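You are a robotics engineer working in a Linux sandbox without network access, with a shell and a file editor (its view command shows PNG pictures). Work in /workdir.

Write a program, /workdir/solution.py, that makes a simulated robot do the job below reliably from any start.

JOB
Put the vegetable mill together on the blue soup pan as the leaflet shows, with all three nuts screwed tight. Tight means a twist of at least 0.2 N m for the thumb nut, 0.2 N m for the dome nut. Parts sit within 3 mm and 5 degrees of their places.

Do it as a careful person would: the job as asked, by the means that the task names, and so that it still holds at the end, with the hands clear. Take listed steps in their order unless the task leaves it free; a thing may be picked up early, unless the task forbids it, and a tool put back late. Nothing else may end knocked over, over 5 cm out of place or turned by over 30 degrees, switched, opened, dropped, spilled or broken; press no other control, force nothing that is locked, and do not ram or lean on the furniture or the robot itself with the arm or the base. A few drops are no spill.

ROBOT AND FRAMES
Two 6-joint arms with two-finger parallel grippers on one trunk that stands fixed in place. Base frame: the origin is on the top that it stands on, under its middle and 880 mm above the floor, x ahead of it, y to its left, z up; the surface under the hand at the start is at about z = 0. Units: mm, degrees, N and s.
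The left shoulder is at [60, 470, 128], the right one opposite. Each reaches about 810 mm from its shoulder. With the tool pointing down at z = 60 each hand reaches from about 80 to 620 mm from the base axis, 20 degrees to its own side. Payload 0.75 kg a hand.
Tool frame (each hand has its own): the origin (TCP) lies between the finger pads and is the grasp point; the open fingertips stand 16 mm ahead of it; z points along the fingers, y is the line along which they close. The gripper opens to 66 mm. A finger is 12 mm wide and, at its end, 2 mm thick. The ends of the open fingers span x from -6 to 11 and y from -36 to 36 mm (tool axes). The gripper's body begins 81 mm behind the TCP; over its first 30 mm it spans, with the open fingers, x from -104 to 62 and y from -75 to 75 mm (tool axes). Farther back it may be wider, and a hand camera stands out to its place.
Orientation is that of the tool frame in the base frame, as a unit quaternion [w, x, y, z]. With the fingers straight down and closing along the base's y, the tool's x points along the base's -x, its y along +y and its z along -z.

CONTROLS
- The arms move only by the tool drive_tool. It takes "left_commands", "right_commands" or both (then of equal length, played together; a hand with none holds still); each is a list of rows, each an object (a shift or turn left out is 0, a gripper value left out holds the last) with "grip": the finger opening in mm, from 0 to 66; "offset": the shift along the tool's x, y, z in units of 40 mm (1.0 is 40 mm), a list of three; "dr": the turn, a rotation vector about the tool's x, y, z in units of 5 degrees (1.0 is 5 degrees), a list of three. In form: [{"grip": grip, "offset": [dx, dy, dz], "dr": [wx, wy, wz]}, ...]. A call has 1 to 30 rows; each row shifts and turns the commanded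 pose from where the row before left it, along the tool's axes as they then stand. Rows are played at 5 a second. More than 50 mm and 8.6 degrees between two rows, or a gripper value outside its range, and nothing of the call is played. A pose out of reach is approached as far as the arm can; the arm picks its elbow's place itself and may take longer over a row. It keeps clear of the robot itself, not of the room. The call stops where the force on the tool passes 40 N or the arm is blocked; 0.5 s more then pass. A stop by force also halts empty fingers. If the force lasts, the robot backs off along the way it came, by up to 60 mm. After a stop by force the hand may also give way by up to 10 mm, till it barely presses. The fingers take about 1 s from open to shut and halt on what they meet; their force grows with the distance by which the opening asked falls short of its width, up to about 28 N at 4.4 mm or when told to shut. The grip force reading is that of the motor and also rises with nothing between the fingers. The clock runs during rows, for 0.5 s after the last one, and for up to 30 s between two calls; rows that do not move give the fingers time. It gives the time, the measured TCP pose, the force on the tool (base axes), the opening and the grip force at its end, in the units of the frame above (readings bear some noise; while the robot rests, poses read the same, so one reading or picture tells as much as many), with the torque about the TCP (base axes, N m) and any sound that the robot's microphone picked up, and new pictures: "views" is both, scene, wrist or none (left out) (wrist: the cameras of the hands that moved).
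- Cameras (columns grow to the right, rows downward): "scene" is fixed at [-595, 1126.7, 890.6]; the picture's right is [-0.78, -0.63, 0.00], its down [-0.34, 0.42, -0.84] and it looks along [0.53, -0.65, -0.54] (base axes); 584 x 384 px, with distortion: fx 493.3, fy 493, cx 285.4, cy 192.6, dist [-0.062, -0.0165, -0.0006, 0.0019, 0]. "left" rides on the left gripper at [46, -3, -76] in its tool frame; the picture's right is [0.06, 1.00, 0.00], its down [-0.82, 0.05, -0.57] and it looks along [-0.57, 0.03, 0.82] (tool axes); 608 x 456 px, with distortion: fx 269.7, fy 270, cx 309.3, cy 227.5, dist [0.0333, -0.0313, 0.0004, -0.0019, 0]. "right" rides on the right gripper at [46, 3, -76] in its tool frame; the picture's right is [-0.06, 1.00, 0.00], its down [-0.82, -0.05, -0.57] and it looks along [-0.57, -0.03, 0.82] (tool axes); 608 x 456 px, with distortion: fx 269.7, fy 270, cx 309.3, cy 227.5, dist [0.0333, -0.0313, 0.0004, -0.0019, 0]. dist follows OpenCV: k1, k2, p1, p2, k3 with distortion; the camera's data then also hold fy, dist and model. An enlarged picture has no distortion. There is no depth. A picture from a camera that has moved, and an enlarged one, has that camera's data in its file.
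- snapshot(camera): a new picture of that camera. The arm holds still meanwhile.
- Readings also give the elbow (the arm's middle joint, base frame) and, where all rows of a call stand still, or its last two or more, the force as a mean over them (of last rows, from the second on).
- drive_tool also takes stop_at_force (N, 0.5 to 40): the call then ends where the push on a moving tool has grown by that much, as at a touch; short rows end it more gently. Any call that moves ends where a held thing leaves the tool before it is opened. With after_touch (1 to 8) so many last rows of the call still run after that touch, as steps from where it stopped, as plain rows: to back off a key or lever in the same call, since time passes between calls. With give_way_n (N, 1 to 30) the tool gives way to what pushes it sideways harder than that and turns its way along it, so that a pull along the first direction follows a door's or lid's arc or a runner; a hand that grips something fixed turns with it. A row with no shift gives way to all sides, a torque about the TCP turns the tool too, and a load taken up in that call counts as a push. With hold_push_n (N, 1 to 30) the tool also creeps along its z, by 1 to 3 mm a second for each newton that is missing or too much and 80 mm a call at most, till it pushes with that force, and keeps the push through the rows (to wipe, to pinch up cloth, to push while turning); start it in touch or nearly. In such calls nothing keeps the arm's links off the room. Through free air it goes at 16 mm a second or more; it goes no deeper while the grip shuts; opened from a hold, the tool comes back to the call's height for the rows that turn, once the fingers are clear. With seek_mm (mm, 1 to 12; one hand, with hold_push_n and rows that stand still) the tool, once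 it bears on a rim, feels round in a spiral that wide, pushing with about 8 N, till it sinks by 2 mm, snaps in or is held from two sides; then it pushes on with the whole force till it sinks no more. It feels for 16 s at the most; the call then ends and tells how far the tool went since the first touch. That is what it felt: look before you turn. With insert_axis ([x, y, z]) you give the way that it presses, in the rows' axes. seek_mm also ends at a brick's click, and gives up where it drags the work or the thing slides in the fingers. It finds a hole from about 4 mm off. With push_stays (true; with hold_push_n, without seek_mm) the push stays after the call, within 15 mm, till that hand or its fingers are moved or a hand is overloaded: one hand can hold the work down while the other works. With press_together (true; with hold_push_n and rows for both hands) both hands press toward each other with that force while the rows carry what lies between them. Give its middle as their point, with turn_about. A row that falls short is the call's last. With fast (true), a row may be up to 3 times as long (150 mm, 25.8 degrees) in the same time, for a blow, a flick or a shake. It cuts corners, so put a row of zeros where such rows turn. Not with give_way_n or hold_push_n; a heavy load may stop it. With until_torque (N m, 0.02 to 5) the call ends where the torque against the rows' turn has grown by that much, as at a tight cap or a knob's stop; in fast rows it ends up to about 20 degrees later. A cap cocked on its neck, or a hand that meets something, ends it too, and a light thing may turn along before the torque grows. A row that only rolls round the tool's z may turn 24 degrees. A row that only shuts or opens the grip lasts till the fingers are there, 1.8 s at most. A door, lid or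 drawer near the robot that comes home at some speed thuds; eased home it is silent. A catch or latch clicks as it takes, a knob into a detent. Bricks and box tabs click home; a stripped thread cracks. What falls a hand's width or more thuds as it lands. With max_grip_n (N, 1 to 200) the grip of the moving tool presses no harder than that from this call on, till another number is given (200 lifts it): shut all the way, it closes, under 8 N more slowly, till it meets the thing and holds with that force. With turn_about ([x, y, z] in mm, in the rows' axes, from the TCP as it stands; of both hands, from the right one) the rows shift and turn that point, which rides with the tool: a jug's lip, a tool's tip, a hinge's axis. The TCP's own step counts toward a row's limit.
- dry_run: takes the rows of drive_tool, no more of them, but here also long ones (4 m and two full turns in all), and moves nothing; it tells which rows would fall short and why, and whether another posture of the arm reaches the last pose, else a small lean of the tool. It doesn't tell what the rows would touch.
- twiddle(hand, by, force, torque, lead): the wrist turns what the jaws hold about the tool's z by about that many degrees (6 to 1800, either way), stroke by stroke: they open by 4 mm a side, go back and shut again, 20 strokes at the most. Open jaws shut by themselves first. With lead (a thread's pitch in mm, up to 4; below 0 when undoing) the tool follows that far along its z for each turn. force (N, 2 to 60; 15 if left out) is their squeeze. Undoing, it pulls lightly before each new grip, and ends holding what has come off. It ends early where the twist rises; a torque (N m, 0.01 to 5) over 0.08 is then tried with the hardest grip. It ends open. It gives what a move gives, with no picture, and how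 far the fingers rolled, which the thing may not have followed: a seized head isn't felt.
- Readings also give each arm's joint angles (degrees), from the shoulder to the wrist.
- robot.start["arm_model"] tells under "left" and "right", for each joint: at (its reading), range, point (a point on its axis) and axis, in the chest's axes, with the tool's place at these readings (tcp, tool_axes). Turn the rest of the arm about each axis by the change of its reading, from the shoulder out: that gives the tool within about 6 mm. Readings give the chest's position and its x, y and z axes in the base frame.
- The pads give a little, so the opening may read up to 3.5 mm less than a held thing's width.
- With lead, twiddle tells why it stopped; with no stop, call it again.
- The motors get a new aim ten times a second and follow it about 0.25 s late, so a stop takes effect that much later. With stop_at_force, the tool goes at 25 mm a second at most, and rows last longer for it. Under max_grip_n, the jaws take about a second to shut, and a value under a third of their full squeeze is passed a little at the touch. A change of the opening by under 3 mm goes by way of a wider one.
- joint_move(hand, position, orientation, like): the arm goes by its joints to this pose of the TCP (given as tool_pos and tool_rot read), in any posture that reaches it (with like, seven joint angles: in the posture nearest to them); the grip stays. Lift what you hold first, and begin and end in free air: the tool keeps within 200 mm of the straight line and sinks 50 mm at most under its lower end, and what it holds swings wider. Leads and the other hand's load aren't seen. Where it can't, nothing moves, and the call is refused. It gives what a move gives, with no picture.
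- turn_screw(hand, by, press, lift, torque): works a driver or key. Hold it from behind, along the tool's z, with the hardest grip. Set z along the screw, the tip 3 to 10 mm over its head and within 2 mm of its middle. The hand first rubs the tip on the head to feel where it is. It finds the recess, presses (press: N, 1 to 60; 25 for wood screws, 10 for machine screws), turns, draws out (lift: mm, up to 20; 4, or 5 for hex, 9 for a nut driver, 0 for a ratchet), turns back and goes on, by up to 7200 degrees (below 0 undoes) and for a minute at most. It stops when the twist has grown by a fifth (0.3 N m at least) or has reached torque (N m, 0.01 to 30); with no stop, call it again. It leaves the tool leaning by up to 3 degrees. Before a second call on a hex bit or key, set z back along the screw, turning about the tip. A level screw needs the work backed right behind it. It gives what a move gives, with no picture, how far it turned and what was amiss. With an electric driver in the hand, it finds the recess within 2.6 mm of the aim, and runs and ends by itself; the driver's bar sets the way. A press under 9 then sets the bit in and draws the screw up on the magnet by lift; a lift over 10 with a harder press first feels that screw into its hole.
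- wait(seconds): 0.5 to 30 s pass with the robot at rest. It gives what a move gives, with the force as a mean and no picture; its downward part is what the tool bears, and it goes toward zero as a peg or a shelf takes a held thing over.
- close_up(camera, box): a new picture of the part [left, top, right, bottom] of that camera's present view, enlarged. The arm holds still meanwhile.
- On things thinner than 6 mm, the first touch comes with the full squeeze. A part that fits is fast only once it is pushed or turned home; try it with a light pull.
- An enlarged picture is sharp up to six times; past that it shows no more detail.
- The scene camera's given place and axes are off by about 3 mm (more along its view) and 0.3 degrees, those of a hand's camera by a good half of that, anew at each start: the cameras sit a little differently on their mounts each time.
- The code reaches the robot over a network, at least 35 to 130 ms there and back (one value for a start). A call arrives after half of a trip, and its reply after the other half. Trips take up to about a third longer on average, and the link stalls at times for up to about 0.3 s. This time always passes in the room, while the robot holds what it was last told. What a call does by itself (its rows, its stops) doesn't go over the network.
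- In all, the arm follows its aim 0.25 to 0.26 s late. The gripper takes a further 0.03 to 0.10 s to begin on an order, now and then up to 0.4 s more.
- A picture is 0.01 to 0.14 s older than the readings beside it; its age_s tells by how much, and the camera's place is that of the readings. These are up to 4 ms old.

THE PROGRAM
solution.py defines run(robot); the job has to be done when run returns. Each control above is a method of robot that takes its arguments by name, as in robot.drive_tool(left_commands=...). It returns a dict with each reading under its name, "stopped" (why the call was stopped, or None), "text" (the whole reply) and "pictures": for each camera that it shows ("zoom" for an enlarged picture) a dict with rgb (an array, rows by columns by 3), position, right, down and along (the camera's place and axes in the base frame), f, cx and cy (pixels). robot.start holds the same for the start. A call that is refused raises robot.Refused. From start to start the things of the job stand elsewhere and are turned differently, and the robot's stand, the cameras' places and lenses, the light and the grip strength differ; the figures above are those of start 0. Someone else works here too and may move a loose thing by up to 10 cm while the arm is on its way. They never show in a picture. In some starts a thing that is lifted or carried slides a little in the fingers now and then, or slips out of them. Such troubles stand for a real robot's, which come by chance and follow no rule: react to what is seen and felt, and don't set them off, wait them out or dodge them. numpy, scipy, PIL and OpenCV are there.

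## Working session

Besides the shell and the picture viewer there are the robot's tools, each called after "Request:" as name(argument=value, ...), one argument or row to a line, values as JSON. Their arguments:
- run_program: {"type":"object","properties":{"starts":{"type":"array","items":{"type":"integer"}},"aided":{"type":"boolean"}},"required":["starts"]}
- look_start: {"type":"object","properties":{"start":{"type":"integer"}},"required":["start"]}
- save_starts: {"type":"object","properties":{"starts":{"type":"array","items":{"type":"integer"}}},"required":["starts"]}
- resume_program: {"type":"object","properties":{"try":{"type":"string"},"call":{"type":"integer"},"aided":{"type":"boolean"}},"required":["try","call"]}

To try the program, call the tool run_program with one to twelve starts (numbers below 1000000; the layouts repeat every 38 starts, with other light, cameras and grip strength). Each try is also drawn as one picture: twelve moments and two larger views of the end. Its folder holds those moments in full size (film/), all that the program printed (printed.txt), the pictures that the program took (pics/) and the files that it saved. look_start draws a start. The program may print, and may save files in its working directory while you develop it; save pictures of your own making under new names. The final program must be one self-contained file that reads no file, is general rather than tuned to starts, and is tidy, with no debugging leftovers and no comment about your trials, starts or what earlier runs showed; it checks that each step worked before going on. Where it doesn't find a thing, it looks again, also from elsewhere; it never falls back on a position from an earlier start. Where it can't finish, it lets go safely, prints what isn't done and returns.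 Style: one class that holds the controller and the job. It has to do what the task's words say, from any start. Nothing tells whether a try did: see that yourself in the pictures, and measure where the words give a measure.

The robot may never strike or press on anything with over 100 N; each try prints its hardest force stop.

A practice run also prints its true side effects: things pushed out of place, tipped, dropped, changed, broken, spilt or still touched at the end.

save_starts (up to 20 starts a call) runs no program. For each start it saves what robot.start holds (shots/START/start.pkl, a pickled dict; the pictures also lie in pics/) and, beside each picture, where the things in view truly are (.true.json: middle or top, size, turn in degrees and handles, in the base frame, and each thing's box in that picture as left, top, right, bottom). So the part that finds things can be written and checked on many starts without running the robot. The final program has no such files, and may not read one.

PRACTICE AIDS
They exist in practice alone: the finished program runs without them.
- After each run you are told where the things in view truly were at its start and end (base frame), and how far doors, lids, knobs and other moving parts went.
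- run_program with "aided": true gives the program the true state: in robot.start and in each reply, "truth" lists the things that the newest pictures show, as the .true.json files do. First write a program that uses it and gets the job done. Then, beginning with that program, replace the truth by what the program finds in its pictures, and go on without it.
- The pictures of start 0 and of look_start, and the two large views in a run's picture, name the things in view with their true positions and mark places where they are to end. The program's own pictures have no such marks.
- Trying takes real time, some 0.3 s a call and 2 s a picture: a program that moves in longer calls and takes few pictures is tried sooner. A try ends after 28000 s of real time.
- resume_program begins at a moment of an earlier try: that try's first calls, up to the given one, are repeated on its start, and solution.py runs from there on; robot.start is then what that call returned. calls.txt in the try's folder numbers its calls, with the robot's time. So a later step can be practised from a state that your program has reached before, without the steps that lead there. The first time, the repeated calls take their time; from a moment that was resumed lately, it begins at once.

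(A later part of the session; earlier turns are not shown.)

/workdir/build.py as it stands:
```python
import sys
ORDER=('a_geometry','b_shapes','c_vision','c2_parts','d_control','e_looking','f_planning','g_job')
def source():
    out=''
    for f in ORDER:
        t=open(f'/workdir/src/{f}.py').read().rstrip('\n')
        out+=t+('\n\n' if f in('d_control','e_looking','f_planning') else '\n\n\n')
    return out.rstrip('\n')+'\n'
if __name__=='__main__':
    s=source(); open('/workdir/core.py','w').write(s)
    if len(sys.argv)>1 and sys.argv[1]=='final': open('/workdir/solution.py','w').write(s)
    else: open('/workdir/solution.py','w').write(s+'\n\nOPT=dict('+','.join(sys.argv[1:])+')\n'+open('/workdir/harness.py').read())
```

```bash
cd /workdir && ls && wc -l src/* harness.py build.py && for s in 0 12 19 14; do echo "== $s"; cat runs/030_start$s/out.txt | cut -c1-220 | tail -60; done
```

```text
__pycache__
armfit.py
ba.py
ba0.pkl
ba1.pkl
ba2.py
build.py
ck
core.py
ctl.py
dev.py
dims.json
est.py
fine.py
geo.py
grid.py
harness.py
kin.py
lay.py
ov.py
parts.py
pics
plan.py
rep.sh
rig.py
runs
sheet.py
shots
show.py
solution.py
src
start0
t_cal.py
t_cue.py
t_dbg.py
t_dbg2.py
t_det.py
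t_est.py
t_grip.py
t_mast.py
t_one.py
t_plan.py
t_st.py
t_sur.py
v
vis.py
xp.py
  157 src/a_geometry.py
  166 src/b_shapes.py
   97 src/c2_parts.py
  230 src/c_vision.py
  227 src/d_control.py
  216 src/e_looking.py
  248 src/f_planning.py
  329 src/g_job.py
  107 harness.py
   12 build.py
 1789 total
== 0
0 STEP get_bearings try 0 clock 0 cpu 0
3   route r (180 -400 326) z [321, 321, 327, 327] q (30 -37 103 0 114 30) 0.0s
4   route l (150 187 320) z [324, 324, 320, 320] q (-64 -8 83 -13 108 -80) 0.0s
11   survey 6 l *pan:89 bowl:17 bar:52 *boar:90 padd:16 leaf:31 *cran:96 *dome:111
11   survey 7 l *cran:24
11   survey 8 l *dome:20
11   survey 9 l spri:29
11   survey 10 l nut1:8
11   survey 11 l nut2:7
11      cmp pan est-true (0.2 -10.9 0.3) yaw -2 tilt 0.4/0 true (360 220 0) -90.0
11      cmp board est-true (-6.3 -11.7 -0.0) yaw -2 tilt 0.1/0 true (360 -38 0) -90.0
11      cmp crank est-true (-6.6 -3.2 -0.3) yaw -2 tilt 1.0/0 true (69 -44 0) -55.0
11      cmp dome est-true (-9.1 -7.5 -0.1)  tilt 0.5/0 true (242 -132 9) -36.0
12   route l (228 451 320) z [319, 319, 317, 317] q (14 -38 107 -17 107 -111) 0.0s
17   survey 14 l *bowl:102 padd:33 leaf:21
17   survey 15 l spri:0
17   survey 16 l nut1:0
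17   survey 17 l nut2:0
17      cmp bowl est-true (4.7 -5.7 0.0) yaw -2 tilt 0.3/0 true (332 509 0) -154.0
18   route l (180 400 326) z [319, 319, 326, 326] q (-31 -37 103 2 115 -31) 0.0s
19   route r (164 -228 320) z [332, 332, 320, 320] q (66 -13 87 1 110 18) 0.0s
24   survey 21 r pan:28 bowl:25 boar:76 cran:62 dome:64 disc:29 *bar:109 padd:13 leaf:0 *spri:103 *nut1:113 *nut2:111
24   survey 22 r *spri:0
24   survey 23 r *nut1:0
24   survey 24 r *nut2:0
24      cmp bar est-true (7.0 -4.8 2.9) yaw 1 tilt 1.7/0 true (360 -83 21) 0.0
24      cmp spring est-true (10.2 -1.9 -0.2)  tilt 0.1/0 true (475 -138 9) 90.0
24      cmp nut 1 est-true (10.1 -2.3 0.1)  tilt 0.2/0 true (428 -138 9) 90.0
24      cmp nut 2 est-true (9.9 -2.4 0.1)  tilt 0.2/0 true (380 -138 9) 90.0
25   route r (233 -119 320) z [316, 316, 321, 321] q (65 9 61 -2 110 9) 0.0s
27   survey 27 r pan:71 bowl:67 bar:78 boar:59 cran:75 dome:66 nut1:75 nut2:80 *disc:123 *padd:89 leaf:30
27      cmp disc est-true (4.8 -1.3 2.5)  tilt 0.6/0 true (288 20 9) 90.0
27      cmp paddle est-true (4.0 -0.0 2.2) yaw -0 tilt 0.7/0 true (432 20 12) 90.0
28   route r (330 -122 320) z [320, 320, 322, 322] q (53 16 50 -4 108 15) 0.0s
30   survey 30 r disc:85 pan:71 bar:78 boar:68 padd:68 spri:65 nut1:78 nut2:81 leaf:24
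31   route r (180 -400 326) z [325, 325, 327, 327] q (30 -37 103 -1 116 28) 0.0s
32   route l (344 104 320) z [328, 328, 317, 317] q (-56 12 59 8 92 162) 0.0s
35   survey 35 l disc:80 pan:89 bar:84 boar:72 padd:75 dome:70 nut2:82 leaf:19
36   route l (180 400 326) z [314, 314, 326, 326] q (-32 -37 103 1 115 -30) 0.0s
38   route r (171 -301 320) z [320, 320, 320, 320] q (42 -26 98 14 113 76) 0.0s
40   survey 40 r disc:84 bar:86 boar:68 dome:65 leaf:0
41   route r (180 -400 326) z [318, 318, 326, 326] q (30 -37 103 -1 116 28) 0.0s
42   route l (299 428 320) z [325, 325, 318, 318] q (-3 -20 93 -9 108 -92) 0.0s
44   survey 44 l pan:90 bowl:79 leaf:29
45   route l (340 456 320) z [315, 315, 318, 318] q (0 -23 97 -4 91 -160) 0.0s
47   survey 47 l disc:84 pan:74 bowl:81 boar:53 leaf:19
48   route l (336 144 320) z [319, 319, 316, 316] q (-45 7 66 -11 95 -139) 0.0s
50   survey 50 l disc:83 pan:88 bowl:74 boar:64 padd:75 cran:84 leaf:19
51   route l (180 400 326) z [314, 314, 325, 325] q (-32 -37 103 1 115 -30) 0.0s
52   route r (120 -125 320) z [328, 328, 321, 321] q (71 2 70 15 112 79) 0.0s
54   survey 54 r disc:86 bar:86 boar:83 padd:65 cran:75 dome:68 spri:69 nut1:79 nut2:80 leaf:65
55   route r (234 -336 320) z [313, 313, 321, 321] q (37 -23 94 -0 110 60) 0.0s
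57   survey 57 r disc:98 bar:88 boar:60 padd:91 dome:57 nut1:65 nut2:77 *leaf:117
57      cmp leaflet est-true (1.3 1.9 -0.4) yaw -0 tilt 0.1/0 true (227 -411 0) -96.0
57 END clock 100 cpu 20
== 12
22   survey 20 r cran:12
22   survey 21 r *dome:29
22   survey 22 r *spri:0
22      cmp bar est-true (12.2 -6.1 -4.6) yaw 1 tilt 1.2/0 true (360 -183 21) 0.0
22      cmp board est-true (9.5 -6.0 0.1) yaw 0 tilt 0.1/0 true (360 -138 0) -90.0
22      cmp paddle est-true (7.1 -5.5 2.7) yaw 0 tilt 2.1/0 true (432 -80 12) 90.0
22      cmp dome est-true (10.7 -6.4 -0.2)  tilt 0.3/0 true (336 -238 9) 90.0
22      cmp spring est-true (12.6 -5.6 -0.2)  tilt 0.2/0 true (475 -238 9) 90.0
23   route r (254 -50 320) z [315, 315, 310, 310] q (62 17 52 7 101 152) 0.0s
28   survey 25 r disc:85 bar:81 boar:71 padd:65 cran:32 dome:62 nut1:16 leaf:39
28   survey 26 r cran:15
28   survey 27 r nut1:0
28   survey 28 r nut2:0
29   route r (180 -400 326) z [308, 308, 320, 320] q (30 -38 105 -1 116 32) 0.0s
30   route l (219 485 320) z [327, 327, 317, 317] q (5 -33 103 -0 113 -42) 0.0s
33   survey 32 l bowl:83 leaf:0
33   survey 33 l nut2:0
34   route l (318 157 320) z [312, 312, 314, 314] q (-54 1 74 8 92 152) 0.0s
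41   survey 37 l disc:60 bowl:90 bar:61 boar:70 padd:21 cran:37 dome:27 nut1:32 *pan:99 leaf:20
41   survey 38 l cran:37
41   survey 39 l dome:23
41   survey 40 l nut1:0
41   survey 41 l nut2:0
41      cmp pan est-true (11.8 2.1 0.7) yaw 1 tilt 0.5/0 true (360 120 0) -90.0
42   route l (180 400 326) z [320, 320, 326, 326] q (-30 -36 103 -1 117 -31) 0.0s
43   route r (361 -364 320) z [321, 321, 312, 312] q (22 -13 88 -5 98 -157) 0.0s
48   survey 45 r disc:58 pan:73 bar:50 boar:26 padd:25 cran:58 dome:28 spri:22 leaf:37
48   survey 46 r dome:20
48   survey 47 r spri:19
48   survey 48 r nut2:22
49   route r (180 -400 326) z [308, 308, 319, 319] q (31 -38 105 -1 117 32) 0.0s
50   route l (232 433 320) z [325, 325, 320, 320] q (-9 -30 100 -5 115 -66) 0.0s
53   survey 52 l bowl:84 leaf:0
53   survey 53 l nut2:27
54   route l (333 418 320) z [318, 318, 321, 321] q (2 -9 85 -20 115 -74) 0.0s
57   survey 56 l pan:82 bowl:82 leaf:29
57   survey 57 l nut2:10
58   route l (144 119 320) z [318, 318, 322, 322] q (-66 6 67 -21 115 -82) 0.0s
62   survey 60 l pan:78 bowl:83 boar:58 padd:15 nut1:111 leaf:16 *nut2:112
62   survey 61 l nut1:0
62   survey 62 l *nut2:0
62      cmp nut 2 est-true (15.2 2.8 -0.0)  tilt 0.1/0 true (175 -134 0) 106.0
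63   route l (180 400 326) z [324, 324, 327, 327] q (-31 -37 103 -1 118 -33) 0.0s
64   route r (415 -276 320) z [319, 319, 314, 314] q (31 4 69 -6 101 -151) 0.0s
69   survey 67 r pan:60 bar:49 boar:12 padd:19 cran:67 dome:29 spri:34 nut1:57 nut2:65 leaf:17
69   survey 68 r dome:22
69   survey 69 r spri:0
70   route r (180 -400 326) z [308, 308, 317, 317] q (32 -39 106 -1 117 33) 0.0s
72   route l (201 488 320) z [328, 328, 320, 320] q (11 -37 104 -5 116 -93) 0.0s
74   survey 74 l bowl:80 leaf:11
75   route l (180 400 326) z [317, 317, 327, 327] q (-31 -36 102 -1 117 -32) 0.0s
76   route r (148 -285 320) z [317, 317, 312, 312] q (55 -27 100 10 111 86) 0.0s
79   survey 78 r disc:62 boar:63 cran:62 dome:69 nut2:17 leaf:25
79   survey 79 r nut2:0
80   route r (105 -66 320) z [309, 309, 315, 315] q (74 11 60 18 111 96) 0.0s
85   survey 82 r disc:39 pan:64 bar:68 boar:85 padd:72 cran:35 dome:61 spri:57 nut1:31 nut2:22 leaf:17
85   survey 83 r cran:0
85   survey 84 r nut1:0
85   survey 85 r nut2:0
85 END clock 139 cpu 28
== 19
0 STEP get_bearings try 0 clock 0 cpu 0
3   route r (180 -400 326) z [326, 326, 327, 327] q (30 -37 103 0 114 30) 0.0s
4   route l (150 187 320) z [356, 356, 320, 320] q (-64 -8 83 -13 108 -80) 0.0s
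11   survey 6 l *disc:109 pan:63 bowl:14 *bar:90 *boar:73 *padd:83 leaf:0 *cran:85
11   survey 7 l *cran:10
11   survey 8 l dome:25
11   survey 9 l spri:0
11   survey 10 l nut1:0
11   survey 11 l nut2:0
11      cmp disc est-true (-4.6 5.9 4.7)  tilt 0.4/0 true (238 170 9) 90.0
11      cmp bar est-true (4.2 7.2 -4.5) yaw 3 tilt 4.9/0 true (310 67 21) 0.0
11      cmp board est-true (-2.1 9.7 -0.1) yaw 3 tilt 0.1/0 true (310 112 0) -90.0
11      cmp paddle est-true (1.1 26.7 21.3) yaw 2 tilt 16.2/16 true (365 146 -10) 180.0
11      cmp crank est-true (3.7 2.0 0.2) yaw 3 tilt 0.6/0 true (148 40 0) 176.0
12   route l (332 432 320) z [317, 317, 314, 314] q (0 -12 87 -10 109 -78) 0.0s
17   survey 14 l pan:70 leaf:27
17   survey 15 l spri:2
17   survey 16 l nut1:18
17   survey 17 l nut2:14
18   route l (354 456 320) z [316, 316, 314, 314] q (7 -19 95 -12 92 -131) 0.0s
23   survey 20 l disc:115 bar:84 boar:70 *pan:98 *bowl:88 leaf:20
23   survey 21 l spri:0
23   survey 22 l nut1:0
23   survey 23 l nut2:0
23      cmp pan est-true (1.2 1.9 0.2) yaw 0 tilt 1.0/0 true (333 379 0) -87.0
23      cmp bowl est-true (-1.7 2.0 0.1) yaw 1 tilt 0.2/0 true (218 677 0) -97.0
24   route l (180 400 326) z [314, 314, 324, 324] q (-33 -37 103 3 114 -34) 0.0s
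25   route r (112 -211 320) z [326, 326, 320, 320] q (77 -14 87 3 110 45) 0.0s
31   survey 27 r bar:25 boar:29 padd:22 *leaf:106 *dome:115
31   survey 28 r *dome:0
31   survey 29 r spri:0
31   survey 30 r nut1:0
31   survey 31 r nut2:0
31      cmp leaflet est-true (-7.1 8.1 -0.1) yaw 2 tilt 0.1/0 true (210 -254 0) -88.0
31      cmp dome est-true (-16.8 6.8 0.0)  tilt 0.1/0 true (244 17 9) 102.0
32   route r (371 -248 320) z [315, 315, 315, 315] q (35 8 63 1 108 -143) 0.0s
37   survey 34 r disc:14 bar:0 boar:15 padd:105 leaf:79 *nut1:122 *nut2:119
37   survey 35 r spri:0
37   survey 36 r *nut1:0
37   survey 37 r *nut2:0
37      cmp nut 1 est-true (2.3 3.2 0.1)  tilt 0.1/0 true (330 12 9) 90.0
37      cmp nut 2 est-true (2.5 3.2 0.1)  tilt 0.3/0 true (378 12 9) 90.0
38   route r (389 -164 320) z [317, 317, 321, 321] q (47 16 51 -8 104 -137) 0.0s
41   survey 40 r bar:75 boar:72 padd:73 leaf:79 cran:69 nut2:80
41   survey 41 r spri:18
42   route r (180 -400 326) z [320, 320, 322, 322] q (31 -38 104 1 113 29) 0.0s
43   route l (206 114 259) z [326, 326, 254, 254] q (-62 13 69 -11 110 -53) 0.0s
46   survey 45 l disc:77 pan:66 bar:75 boar:53 padd:62 cran:49 dome:67 nut1:70 nut2:70 *spri:95
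46   survey 46 l *spri:0
46      cmp spring est-true (0.8 -2.7 -0.4)  tilt 0.2/0 true (425 12 9) 90.0
46 END clock 58 cpu 15
== 14
0 STEP get_bearings try 0 clock 0 cpu 0
3   route r (180 -400 326) z [323, 323, 327, 327] q (30 -37 103 0 114 30) 0.0s
4   route l (150 187 320) z [324, 324, 320, 320] q (-64 -8 83 -13 108 -80) 0.0s
11   survey 6 l *disc:106 *pan:84 bowl:13 bar:0 *boar:69 padd:21 leaf:34
11   survey 7 l cran:28
11   survey 8 l dome:0
11   survey 9 l spri:0
11   survey 10 l nut1:0
11   survey 11 l nut2:0
11      cmp disc est-true (-4.5 -8.3 1.7)  tilt 5.4/5 true (169 67 -1) -169.0
11      cmp pan est-true (-2.9 -12.0 0.1) yaw -1 tilt 0.7/0 true (374 239 0) -92.0
11      cmp board est-true (-7.5 -12.7 -0.0) yaw -1 tilt 0.1/0 true (360 -38 0) -90.0
12   route l (288 450 320) z [320, 320, 316, 316] q (-2 -24 97 -2 104 -137) 0.0s
18   survey 14 l *bowl:97 bar:0 padd:14 leaf:22
18   survey 15 l cran:0
18   survey 16 l spri:0
18   survey 17 l nut1:0
18   survey 18 l nut2:0
18      cmp bowl est-true (6.4 -5.4 -0.0) yaw -3 tilt 0.5/0 true (388 600 0) -12.0
19   route l (180 400 326) z [316, 316, 323, 323] q (-31 -38 104 2 113 -32) 0.0s
20   route r (213 -180 320) z [329, 329, 320, 320] q (56 -5 78 11 105 99) 0.0s
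27   survey 22 r boar:87 bar:30 padd:11 *leaf:94 *cran:100 *dome:102 *nut1:121
27   survey 23 r *cran:0
27   survey 24 r *dome:20
27   survey 25 r spri:0
27   survey 26 r *nut1:0
27   survey 27 r nut2:28
27      cmp leaflet est-true (-11.6 -4.5 0.1) yaw -1 tilt 0.2/0 true (262 -396 0) -93.0
27      cmp crank est-true (-3.7 0.3 0.4) yaw -1 tilt 0.6/0 true (78 -119 0) -11.0
27      cmp dome est-true (-2.1 -5.5 -0.2)  tilt 0.1/0 true (294 -127 9) 63.0
27      cmp nut 1 est-true (2.0 -6.1 -0.1)  tilt 0.2/0 true (333 1 9) -2.0
28   route r (119 -90 320) z [316, 316, 306, 306] q (72 11 62 15 111 87) 0.0s
32   survey 30 r disc:93 boar:78 leaf:62 cran:63 dome:69 nut1:76 *bar:117 *padd:103 *spri:101
32   survey 31 r *spri:0
32   survey 32 r nut2:28
32      cmp bar est-true (1.5 -2.3 -3.1) yaw -0 tilt 1.2/0 true (360 -83 21) 0.0
32      cmp paddle est-true (-3.6 -2.6 4.0) yaw 0 tilt 1.5/0 true (432 20 12) 90.0
32      cmp spring est-true (0.4 -2.2 -0.2)  tilt 0.2/0 true (475 -138 9) 90.0
33   route r (180 -400 326) z [304, 304, 323, 323] q (32 -37 103 -5 115 33) 0.0s
34   route l (242 488 320) z [324, 324, 319, 319] q (-16 -36 107 20 100 118) 0.0s
37   survey 36 l disc:65 bowl:68 boar:57
37   survey 37 l nut2:11
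38   route l (180 400 326) z [316, 316, 323, 323] q (-32 -36 103 2 113 -30) 0.0s
39   route r (260 -155 320) z [322, 322, 318, 318] q (68 8 66 -25 111 -83) 0.0s
42   survey 41 r disc:76 bar:79 boar:56 padd:69 leaf:79 cran:62 dome:56 spri:72 *nut2:114
42   survey 42 r *nut2:0
42      cmp nut 2 est-true (0.1 1.9 0.1)  tilt 0.3/0 true (428 -138 9) 90.0
42 END clock 65 cpu 13
```

```bash
cd /workdir && cat src/a_geometry.py src/b_shapes.py
```

```text
"""Put the vegetable mill together on the soup pan.

The hand cameras find the parts by colour and fit their outlines. One Kalman filter holds the poses of all
parts together with the errors of both arms, so every picture improves both. Each part is picked, looked at in
the fingers, lowered by feel and checked on its seat; what one hand cannot bring all the way is handed over
by way of the counter. Lengths are in mm; poses are 4 x 4 matrices.
"""
import copy
from itertools import product, takewhile
from types import SimpleNamespace

import cv2
import numpy as np
from numpy import degrees as deg, radians as rad
from numpy.linalg import inv, norm
from scipy.spatial import ConvexHull, KDTree
from scipy.spatial.transform import Rotation


# ---------------------------------------------------------------- poses

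def ry(angle):
    c, s = np.cos(angle), np.sin(angle)
    return np.array([[c, 0, s], [0, 1, 0], [-s, 0, c]])


def rz(angle):
    c, s = np.cos(angle), np.sin(angle)
    return np.array([[c, -s, 0], [s, c, 0], [0, 0, 1]])


def frame(position=(0, 0, 0), rotation=np.eye(3)):
    pose = np.eye(4)
    pose[:3, :3], pose[:3, 3] = rotation, position
    return pose


def upright(x=0, y=0, z=0, yaw=0):
    return frame((x, y, z), rz(rad(yaw)))


def step(change):
    """The pose of a shift and a rotation vector."""
    return frame(change[:3], cv2.Rodrigues(np.array(change[3:], float))[0])


def gap(a, b):
    """The step that leads from pose a to pose b, in a's axes."""
    return np.r_[(b[:3, 3] - a[:3, 3]) @ a[:3, :3], Rotation.from_matrix(a[:3, :3].T @ b[:3, :3]).as_rotvec()]


def carry(pose, points):
    return np.asarray(points, float) @ pose[:3, :3].T + pose[:3, 3]


def lifted(pose, height):
    return upright(z=height) @ pose


def backed(tool, distance):
    return tool @ upright(z=-distance)


def yaw_of(pose):
    return deg(np.arctan2(pose[1, 0], pose[0, 0]))


def level(pose):
    """The pose as seen from above: on the counter and without its tilt."""
    return upright(*pose[:2, 3], 0, yaw_of(pose))


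def wrapped(angle, period=360):
    return (angle + period / 2) % period - period / 2


def spread(across, height, tilt, yaw):
    """Standard deviations of a pose, from mm and degrees."""
    return np.r_[across, across, height, rad([tilt, tilt, yaw])]


# ---------------------------------------------------------------- arms

SHOULDER = {'left': np.array([60, 470, 128.]), 'right': np.array([60, -470, 128.])}
OTHER = {'left': 'right', 'right': 'left'}
UPPER_ARM, FOREARM, HAND_LENGTH, ELBOW_CRANK = 305.94, 300., 200., np.arctan2(60, 300)
JOINT_MIN, JOINT_MAX = rad([-170, -100, 20, -170, 5, -172]), rad([170, 68, 174, 170, 123, 172])
JOINT_STIFFNESS = np.array([75, 76, 145, 32, 38, 14.])
JOINT_STICTION = rad([.15, 1., .52, .16, .28, .15])
LEVERS = np.array([550, 550, 400, 250, 250, 120])
DOWN = frame(rotation=np.diag([-1., 1, -1]))


def elbow_at(hand, joints):
    return SHOULDER[hand] + rz(joints[0]) @ ry(joints[1] + ELBOW_CRANK)[:, 2] * UPPER_ARM


def forward(hand, joints):
    forearm = rz(joints[0]) @ ry(joints[1] + joints[2])
    tool = forearm @ rz(joints[3]) @ ry(joints[4]) @ rz(joints[5])
    return frame(elbow_at(hand, joints) + forearm[:, 2] * FOREARM + tool[:, 2] * HAND_LENGTH, tool)


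def jacobian(hand, joints):
    tool, elbow, base = forward(hand, joints), elbow_at(hand, joints), rz(joints[0])
    forearm = base @ ry(joints[1] + joints[2])
    axes = np.array([base[:, 2], base[:, 1], base[:, 1], forearm[:, 2], forearm @ rz(joints[3])[:, 1], tool[:3, 2]])
    pivots = np.array([SHOULDER[hand]] * 2 + [elbow] + [elbow + forearm[:, 2] * FOREARM] * 3)
    return np.c_[np.cross(axes, tool[:3, 3] - pivots), axes].T


def to_wrist(hand, tool):
    return tool[:3, 3] - tool[:3, 2] * HAND_LENGTH - SHOULDER[hand]


def inverse(hand, tool):
    wrist = to_wrist(hand, tool)
    swing, length = np.arctan2(wrist[1], wrist[0]), norm(wrist)
    bend = np.arccos(np.clip((length ** 2 - UPPER_ARM ** 2 - FOREARM ** 2) / (2 * UPPER_ARM * FOREARM), -1, 1))
    lean = np.arccos(wrist[2] / length) - np.arctan2(FOREARM * np.sin(bend), UPPER_ARM + FOREARM * np.cos(bend))
    rest = (rz(swing) @ ry(lean + bend)).T @ tool[:3, :3]
    return np.array([swing, lean - ELBOW_CRANK, bend + ELBOW_CRANK, np.arctan2(rest[1, 2], rest[0, 2]),
                     np.arccos(np.clip(rest[2, 2], -1, 1)), np.arctan2(rest[2, 1], -rest[2, 0])])


def strain(hand, tool):
    """What a tool pose costs the arm: 0 at ease, more near its limits, infinite beyond them."""
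    length = norm(to_wrist(hand, tool))
    if not 150 < length < 602.5:
        return np.inf
    joints = inverse(hand, tool)
    spare = deg(np.minimum(joints - JOINT_MIN, JOINT_MAX - joints))[[0, 1, 3, 4, 5]].min()
    return np.inf if spare < 7 else (max(0, length - 560) / 22) ** 2 + (max(0, 20 - spare) / 10) ** 2


def raised(hand, joints, height):
    """The posture with the tool lifted to that height, drawn in where the arm is too short for it."""
    tool = forward(hand, joints)
    wrist = to_wrist(hand, tool)
    high = wrist + [0, 0, max(0, height - tool[2, 3])]
    high[:2] *= min(1, np.sqrt(max(max(585, norm(wrist)) ** 2 - high[2] ** 2, 1e4)) / norm(high[:2]))
    return np.clip(inverse(hand, frame(high - wrist) @ tool), JOINT_MIN, JOINT_MAX)


def through(postures, pace):
    """Postures along a chain of them, so close that no part of the hand moves much more than pace."""
    path = []
    for a, b in zip(postures, postures[1:]):
        count = int(np.ceil((np.abs(b - a) * LEVERS).max() / pace - .01))
        path += list(np.linspace(a, b, count + 1)[1:])
    return path or [postures[-1]]


def read_pose(reply, hand):
    return frame(reply[hand + '_tool_pos'], Rotation.from_quat(np.roll(reply[hand + '_tool_rot'], -1)).as_matrix())


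# ---------------------------------------------------------------- shapes
# An edge is an array of points with their tangents. A tube (end, radius, end, radius, samples) shows two edges
# that depend on the eye. Skins (cone bands) and blocks (convex, as planes) hide what lies behind them.

def curve(points):
    tangents = points[2:] - points[:-2]
    return np.c_[points[1:-1], tangents / norm(tangents, axis=1, keepdims=True)]


def ring(radius, z, count, x=0, span=(0, 360), flute=0, rise=0):
    share = (np.arange(-1, count + 1) + .5) / count
    angle = rad(span[0] + share * (span[1] - span[0]))
    radius = radius - flute * np.cos(12 * angle)
    return curve(np.c_[x + radius * np.cos(angle), radius * np.sin(angle), z + rise * share])


def line(a, b, count):
    return curve(np.linspace(a, b, count + 2))


def oblong(x0, x1, y0, y1, z, along_x, along_y, corner=0):
    return np.vstack([line((x0 + corner, y, z), (x1 - corner, y, z), along_x) for y in (y0, y1)]
                     + [line((x, y0 + corner, z), (x, y1 - corner, z), along_y) for x in (x0, x1)])


def post(r0, z0, r1, z1, count, x=0):
    return (x, 0, z0), r0, (x, 0, z1), r1, count


def flanks(eye, a, ra, b, rb, count):
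    a, b = np.array(a, float), np.array(b, float)
    axis = (b - a) / norm(b - a)
    height = (eye - a) @ axis
    out = eye - a - height * axis
    cosine = (ra + (rb - ra) * height / norm(b - a)) / (norm(out) + 1e-6)
    if abs(cosine) > .95:
        return np.zeros((0, 6))
    sides = [(cosine * out + s * np.sqrt(1 - cosine ** 2) * np.cross(axis, out)) / norm(out) for s in (1, -1)]
    return np.vstack([line(a + ra * side, b + rb * side, count) for side in sides])


def lathe(*profile, x=0):
    return [(x, *a, b[0], b[1] + 1e-3) for a, b in zip(profile, profile[1:])]


def box(x0, x1, y0, y1, z0, z1, shrink=.3):
    return np.c_[np.r_[-np.eye(3), np.eye(3)], np.array([-x0, -y0, -z0, x1, y1, z1]) - shrink]


def hull(points, grow=0):
    planes = ConvexHull(points).equations
    return np.c_[planes[:, :3], grow - planes[:, 3]]


def shape(edges, tubes=(), skins=(), blocks=(), filling=()):
    """A thing's model; its cloud is a thin set of points on it for keeping clear of it."""
    edges = np.vstack(edges)
    cloud = np.vstack([edges, *filling, *(flanks(np.array([900, 700, 0.]), *tube) for tube in tubes)])[:, :3]
    cloud = cloud[np.unique(np.floor(cloud / 6), axis=0, return_index=True)[1]]
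    return SimpleNamespace(edges=edges, tubes=tubes, skins=np.array(skins, float), blocks=blocks, cloud=cloud)


def hidden(points, eye, model):
    """Which points the model hides from the eye."""
    distance = norm(eye - points, axis=1, keepdims=True)
    ray = (eye - points) / distance
    points, result = points + ray, np.zeros(len(points), bool)
    with np.errstate(all='ignore'):
        if len(model.skins):
            centre, r0, z0, r1, z1 = model.skins.T
            x, y, z = points[:, :1] - centre, points[:, 1:2], points[:, 2:] - z0
            radius, growth = r0 + (r1 - r0) / (z1 - z0) * z, (r1 - r0) / (z1 - z0) * ray[:, 2:]
            a = ray[:, :1] ** 2 + ray[:, 1:2] ** 2 - growth ** 2
            b = x * ray[:, :1] + y * ray[:, 1:2] - radius * growth
            root = np.sqrt(b * b - a * (x * x + y * y - radius ** 2))
            for way in ((root - b) / a, (-root - b) / a):
                share = (z + way * ray[:, 2:]) / (z1 - z0)
                result |= ((way > 0) & (way < distance) & (share >= 0) & (share <= 1)).any(1)
        for planes in model.blocks:
            slope = ray @ planes[:, :3].T
            way = (planes[:, 3] - points @ planes[:, :3].T) / slope
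            enter, leave = np.where(slope < 0, way, 0).max(1), np.where(slope >= 0, way, 1e9).min(1)
            result |= np.maximum(enter, 0) < np.minimum(leave, distance[:, 0])
    return result


def fingers(opening):
    """The fingers as the hand's camera sees them, in the tool frame."""
    edges, blocks = [], []
    for side in (1, -1):
        tip = np.array([(7.3, .2, 16.5), (-1.4, 0, 16.5), (-22, 5, -52), (7.3, 2, 16.5), (19, 22, -40),
                        (19, 4, -37), (-22, 24, -55), (-25, 6, -60)])
        root = np.array([(x, y, z) for y in (3.5, 27)
                         for x, z in ((19, -36), (25, -40), (27, -47), (20, -58), (-20, -60), (-20, -75), (10, -75))])
        tip, root = [(points + [0, opening / 2, 0]) * [1, side, 1] for points in (tip, root)]
        edges += [line(tip[0], tip[1], 6), line(tip[1], tip[2], 24), line(tip[3], .3 * tip[3] + .7 * tip[4], 16)]
        blocks += [hull(tip, 2), hull(root, 1.7)]
    return shape(edges, blocks=blocks)


def gripper(opening):
    """The room that the gripper takes, as blocks in the tool frame."""
    finger = np.array([(x, opening / 2 + y, z) for z, xs, thick in ((16, (-4, 9), 2.5), (-45, (-22, 27), 25),
                                                                    (-81, (-22, 22), 28))
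                       for x in xs for y in (0, thick)])
    return [hull(finger), hull(finger * [1, -1, 1]), box(-30, 30, -75, 75, -110, -81), box(30, 64, -14, 14, -97, -73),
            box(-104, -30, -24, 24, -140, -81), box(-35, 35, -35, 35, -235, -110)]


# Each part has its origin at its foot, on its axis; that of the crank is under its square hole.
BOTH = (1, -1)
STUD, KNOB = 108, 66.5
NUTS = ('nut 1', 'nut 2')
PAGE = np.array([[1, 0, 0], [0, .5, -.866], [0, .866, .5]])
SHAPES = {
    'pan': shape(
        [ring(87.8, 85, 120), ring(82.7, 85, 120), ring(83.4, 6, 60)],
        [post(83.2, 10, 86.7, 75, 14)] + [((s * 108.8, -15, 68.6), 4.2, (s * 108.8, 15, 68.6), 4.2, 12) for s in BOTH]
        + [((s * 90, t * 23, 67.7), 4.2, (s * 106, t * 20, 67.6), 4.2, 6) for s in BOTH for t in BOTH],
        lathe((0, 3), (80.2, 3), (83, 83.5), (87.2, 83.5), (82.2, 0)),
        filling=[ring(85, z, 60) for z in (30, 58)]),
    'bowl': shape(
        [ring(98.1, 70, 120), ring(94.8, 70, 120), ring(49.8, 2.9, 80), ring(61.1, 11.9, 60), ring(92.2, 14.7, 80)]
        + [oblong(x, x + 30, -13.9, 13.9, 74.1, 10, 10) for x in (93, -123)]
        + [ring(2.2, 94, 6, s * STUD) for s in BOTH] + [oblong(-11, 11, -184.4, -113, z, 4, 16, 5) for z in (72.6, 61)],
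        [post(2.8, 77, 2.8, 92, 6, s * STUD) for s in BOTH],
        lathe((50.3, 0), (50.3, 2.6), (61.4, 2.6), (61.6, 11.6), (95.1, 69.7), (97.6, 69.7), (64.1, 14.4), (91.7, 14.4))
        + [skin for s in BOTH for skin in lathe((2.6, 73), (2.6, 92), x=s * STUD)],
        [box(x, x + 30, -13.9, 13.9, 70, 74.1) for x in (93, -123)] + [box(-11, 11, -184.4, -113, 61, 72.6)],
        [ring(61 + .587 * (z - 12), z, 60) for z in (26, 41, 56)]),
    'board': shape([oblong(-137.5, 137.5, -125, 125, z, 40, 40, 4) for z in (9, 0)],
                   blocks=[box(-137.3, 137.3, -124.8, 124.8, 0, 8.8)]),
    'leaflet': shape(
        [oblong(-210, 210, 2, 308, 0, 40, 30) @ np.kron(np.eye(2), PAGE.T)],
        blocks=[hull([PAGE @ (x, y, z) for x in (-209, 209) for y in (1, 296) for z in (-.5, -3)])],
        filling=[line((x, -9, -15), (x, 162, 281), 17) for x in range(-210, 211, 20)]
        + [line((x, 0, 0), (x, 193, 0), 12) for x in (-210, 210)]),
    'disc': shape([ring(60, 3, 100), ring(11.1, 18, 30), ring(4.2, 18, 20)], [post(11.1, 4, 11.1, 17, 6)],
                  lathe((59.5, 0), (59.5, 2.5), (10.8, 2.5), (10.8, 17.5), (0, 17.5))),
    'paddle': shape(
        [ring(10.8, 25.5, 24), ring(5.5, 78.4, 16), ring(2.1, 100.5, 6), ring(56, 3.6, 70, span=(-90, -360), rise=20.8),
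         line((0, -14, 3.6), (0, -56, 3.6), 20), line((14, 0, 24.4), (56, 0, 24.4), 20)]
        + [line((s * 3.7, t * 3.7, 79.5), (s * 3.7, t * 3.7, 89), 4) for s in BOTH for t in BOTH],
        [post(5.5, 27.5, 5.5, 78.4, 16), post(2.9, 90, 2.9, 98, 5)],
        lathe((10.5, 25.2), (5.2, 25.2), (5.2, 78.1), (0, 78.1), (2.5, 89), (2.5, 99), (0, 99)),
        [box(-3.7, 3.7, -3.7, 3.7, 70, 89)], [ring(30, 22, 16), ring(4, 0, 4)]),
    'spring': shape([ring(8.9, 38.3, 24), ring(7.2, 38.6, 24), ring(8.9, 3, 24)], [post(8.9, 1, 8.9, 39, 16)],
                    lathe((7, 0), (8.5, 0), (8.5, 36))),
    'bar': shape([oblong(-122, 122, -12.9, 12.9, z, 40, 5, 7) for z in (7.7, .3)] + [ring(6.1, 8, 24)]
                 + [ring(3.6, 8, 16, s * STUD) for s in BOTH], blocks=[box(-122, 122, -12.9, 12.9, .5, 7.5)]),
    'nut': shape([ring(13, z, 48, flute=.45) for z in (16, 5.1)] + [ring(3.1, 16, 16)],
                 skins=lathe((12.5, 5.1), (12.5, 15.7), (0, 15.7))),
    'crank': shape(
        [oblong(-4, 4, -4, 4, 11.1, 5, 5), ring(7.8, 11.1, 12, KNOB), ring(11.4, 44.2, 16, KNOB), ring(7.1, 50, 14, KNOB)]
        + [line((0, s * 10.5, z), (KNOB, s * 10.5, z), 20) for s in BOTH for z in (11.1, 0)]
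        + [ring(10.5, z, 10, x, span) for z in (11.1, 0) for x, span in ((-1.8, (90, 270)), (68, (-90, 90)))],
        [post(7.8, 11.1, 11.4, 30, 8, KNOB), post(11.4, 30, 11.4, 44.2, 4, KNOB)],
        lathe((7.5, 11.1), (11.1, 30), (11.1, 44.2), (6.8, 49.7), (0, 49.7), x=KNOB)
        + [skin for x in (-1.8, 68) for skin in lathe((10.1, 0), (10.1, 10.8), (0, 10.8), x=x)],
        [box(0, KNOB, -10.5, 10.5, 0, 11.1)]),
    'dome': shape([ring(12.5, 2.7, 48, flute=.4), ring(12.4, 15.8, 36), ring(11, 19.6, 36)], [post(12.8, 4, 12.8, 14, 5)],
                  lathe((12, 2.7), (12, 14.8), (10.7, 19.3), (0, 19.3))),
}
SHAPES['nut 1'] = SHAPES['nut 2'] = SHAPES.pop('nut')
```

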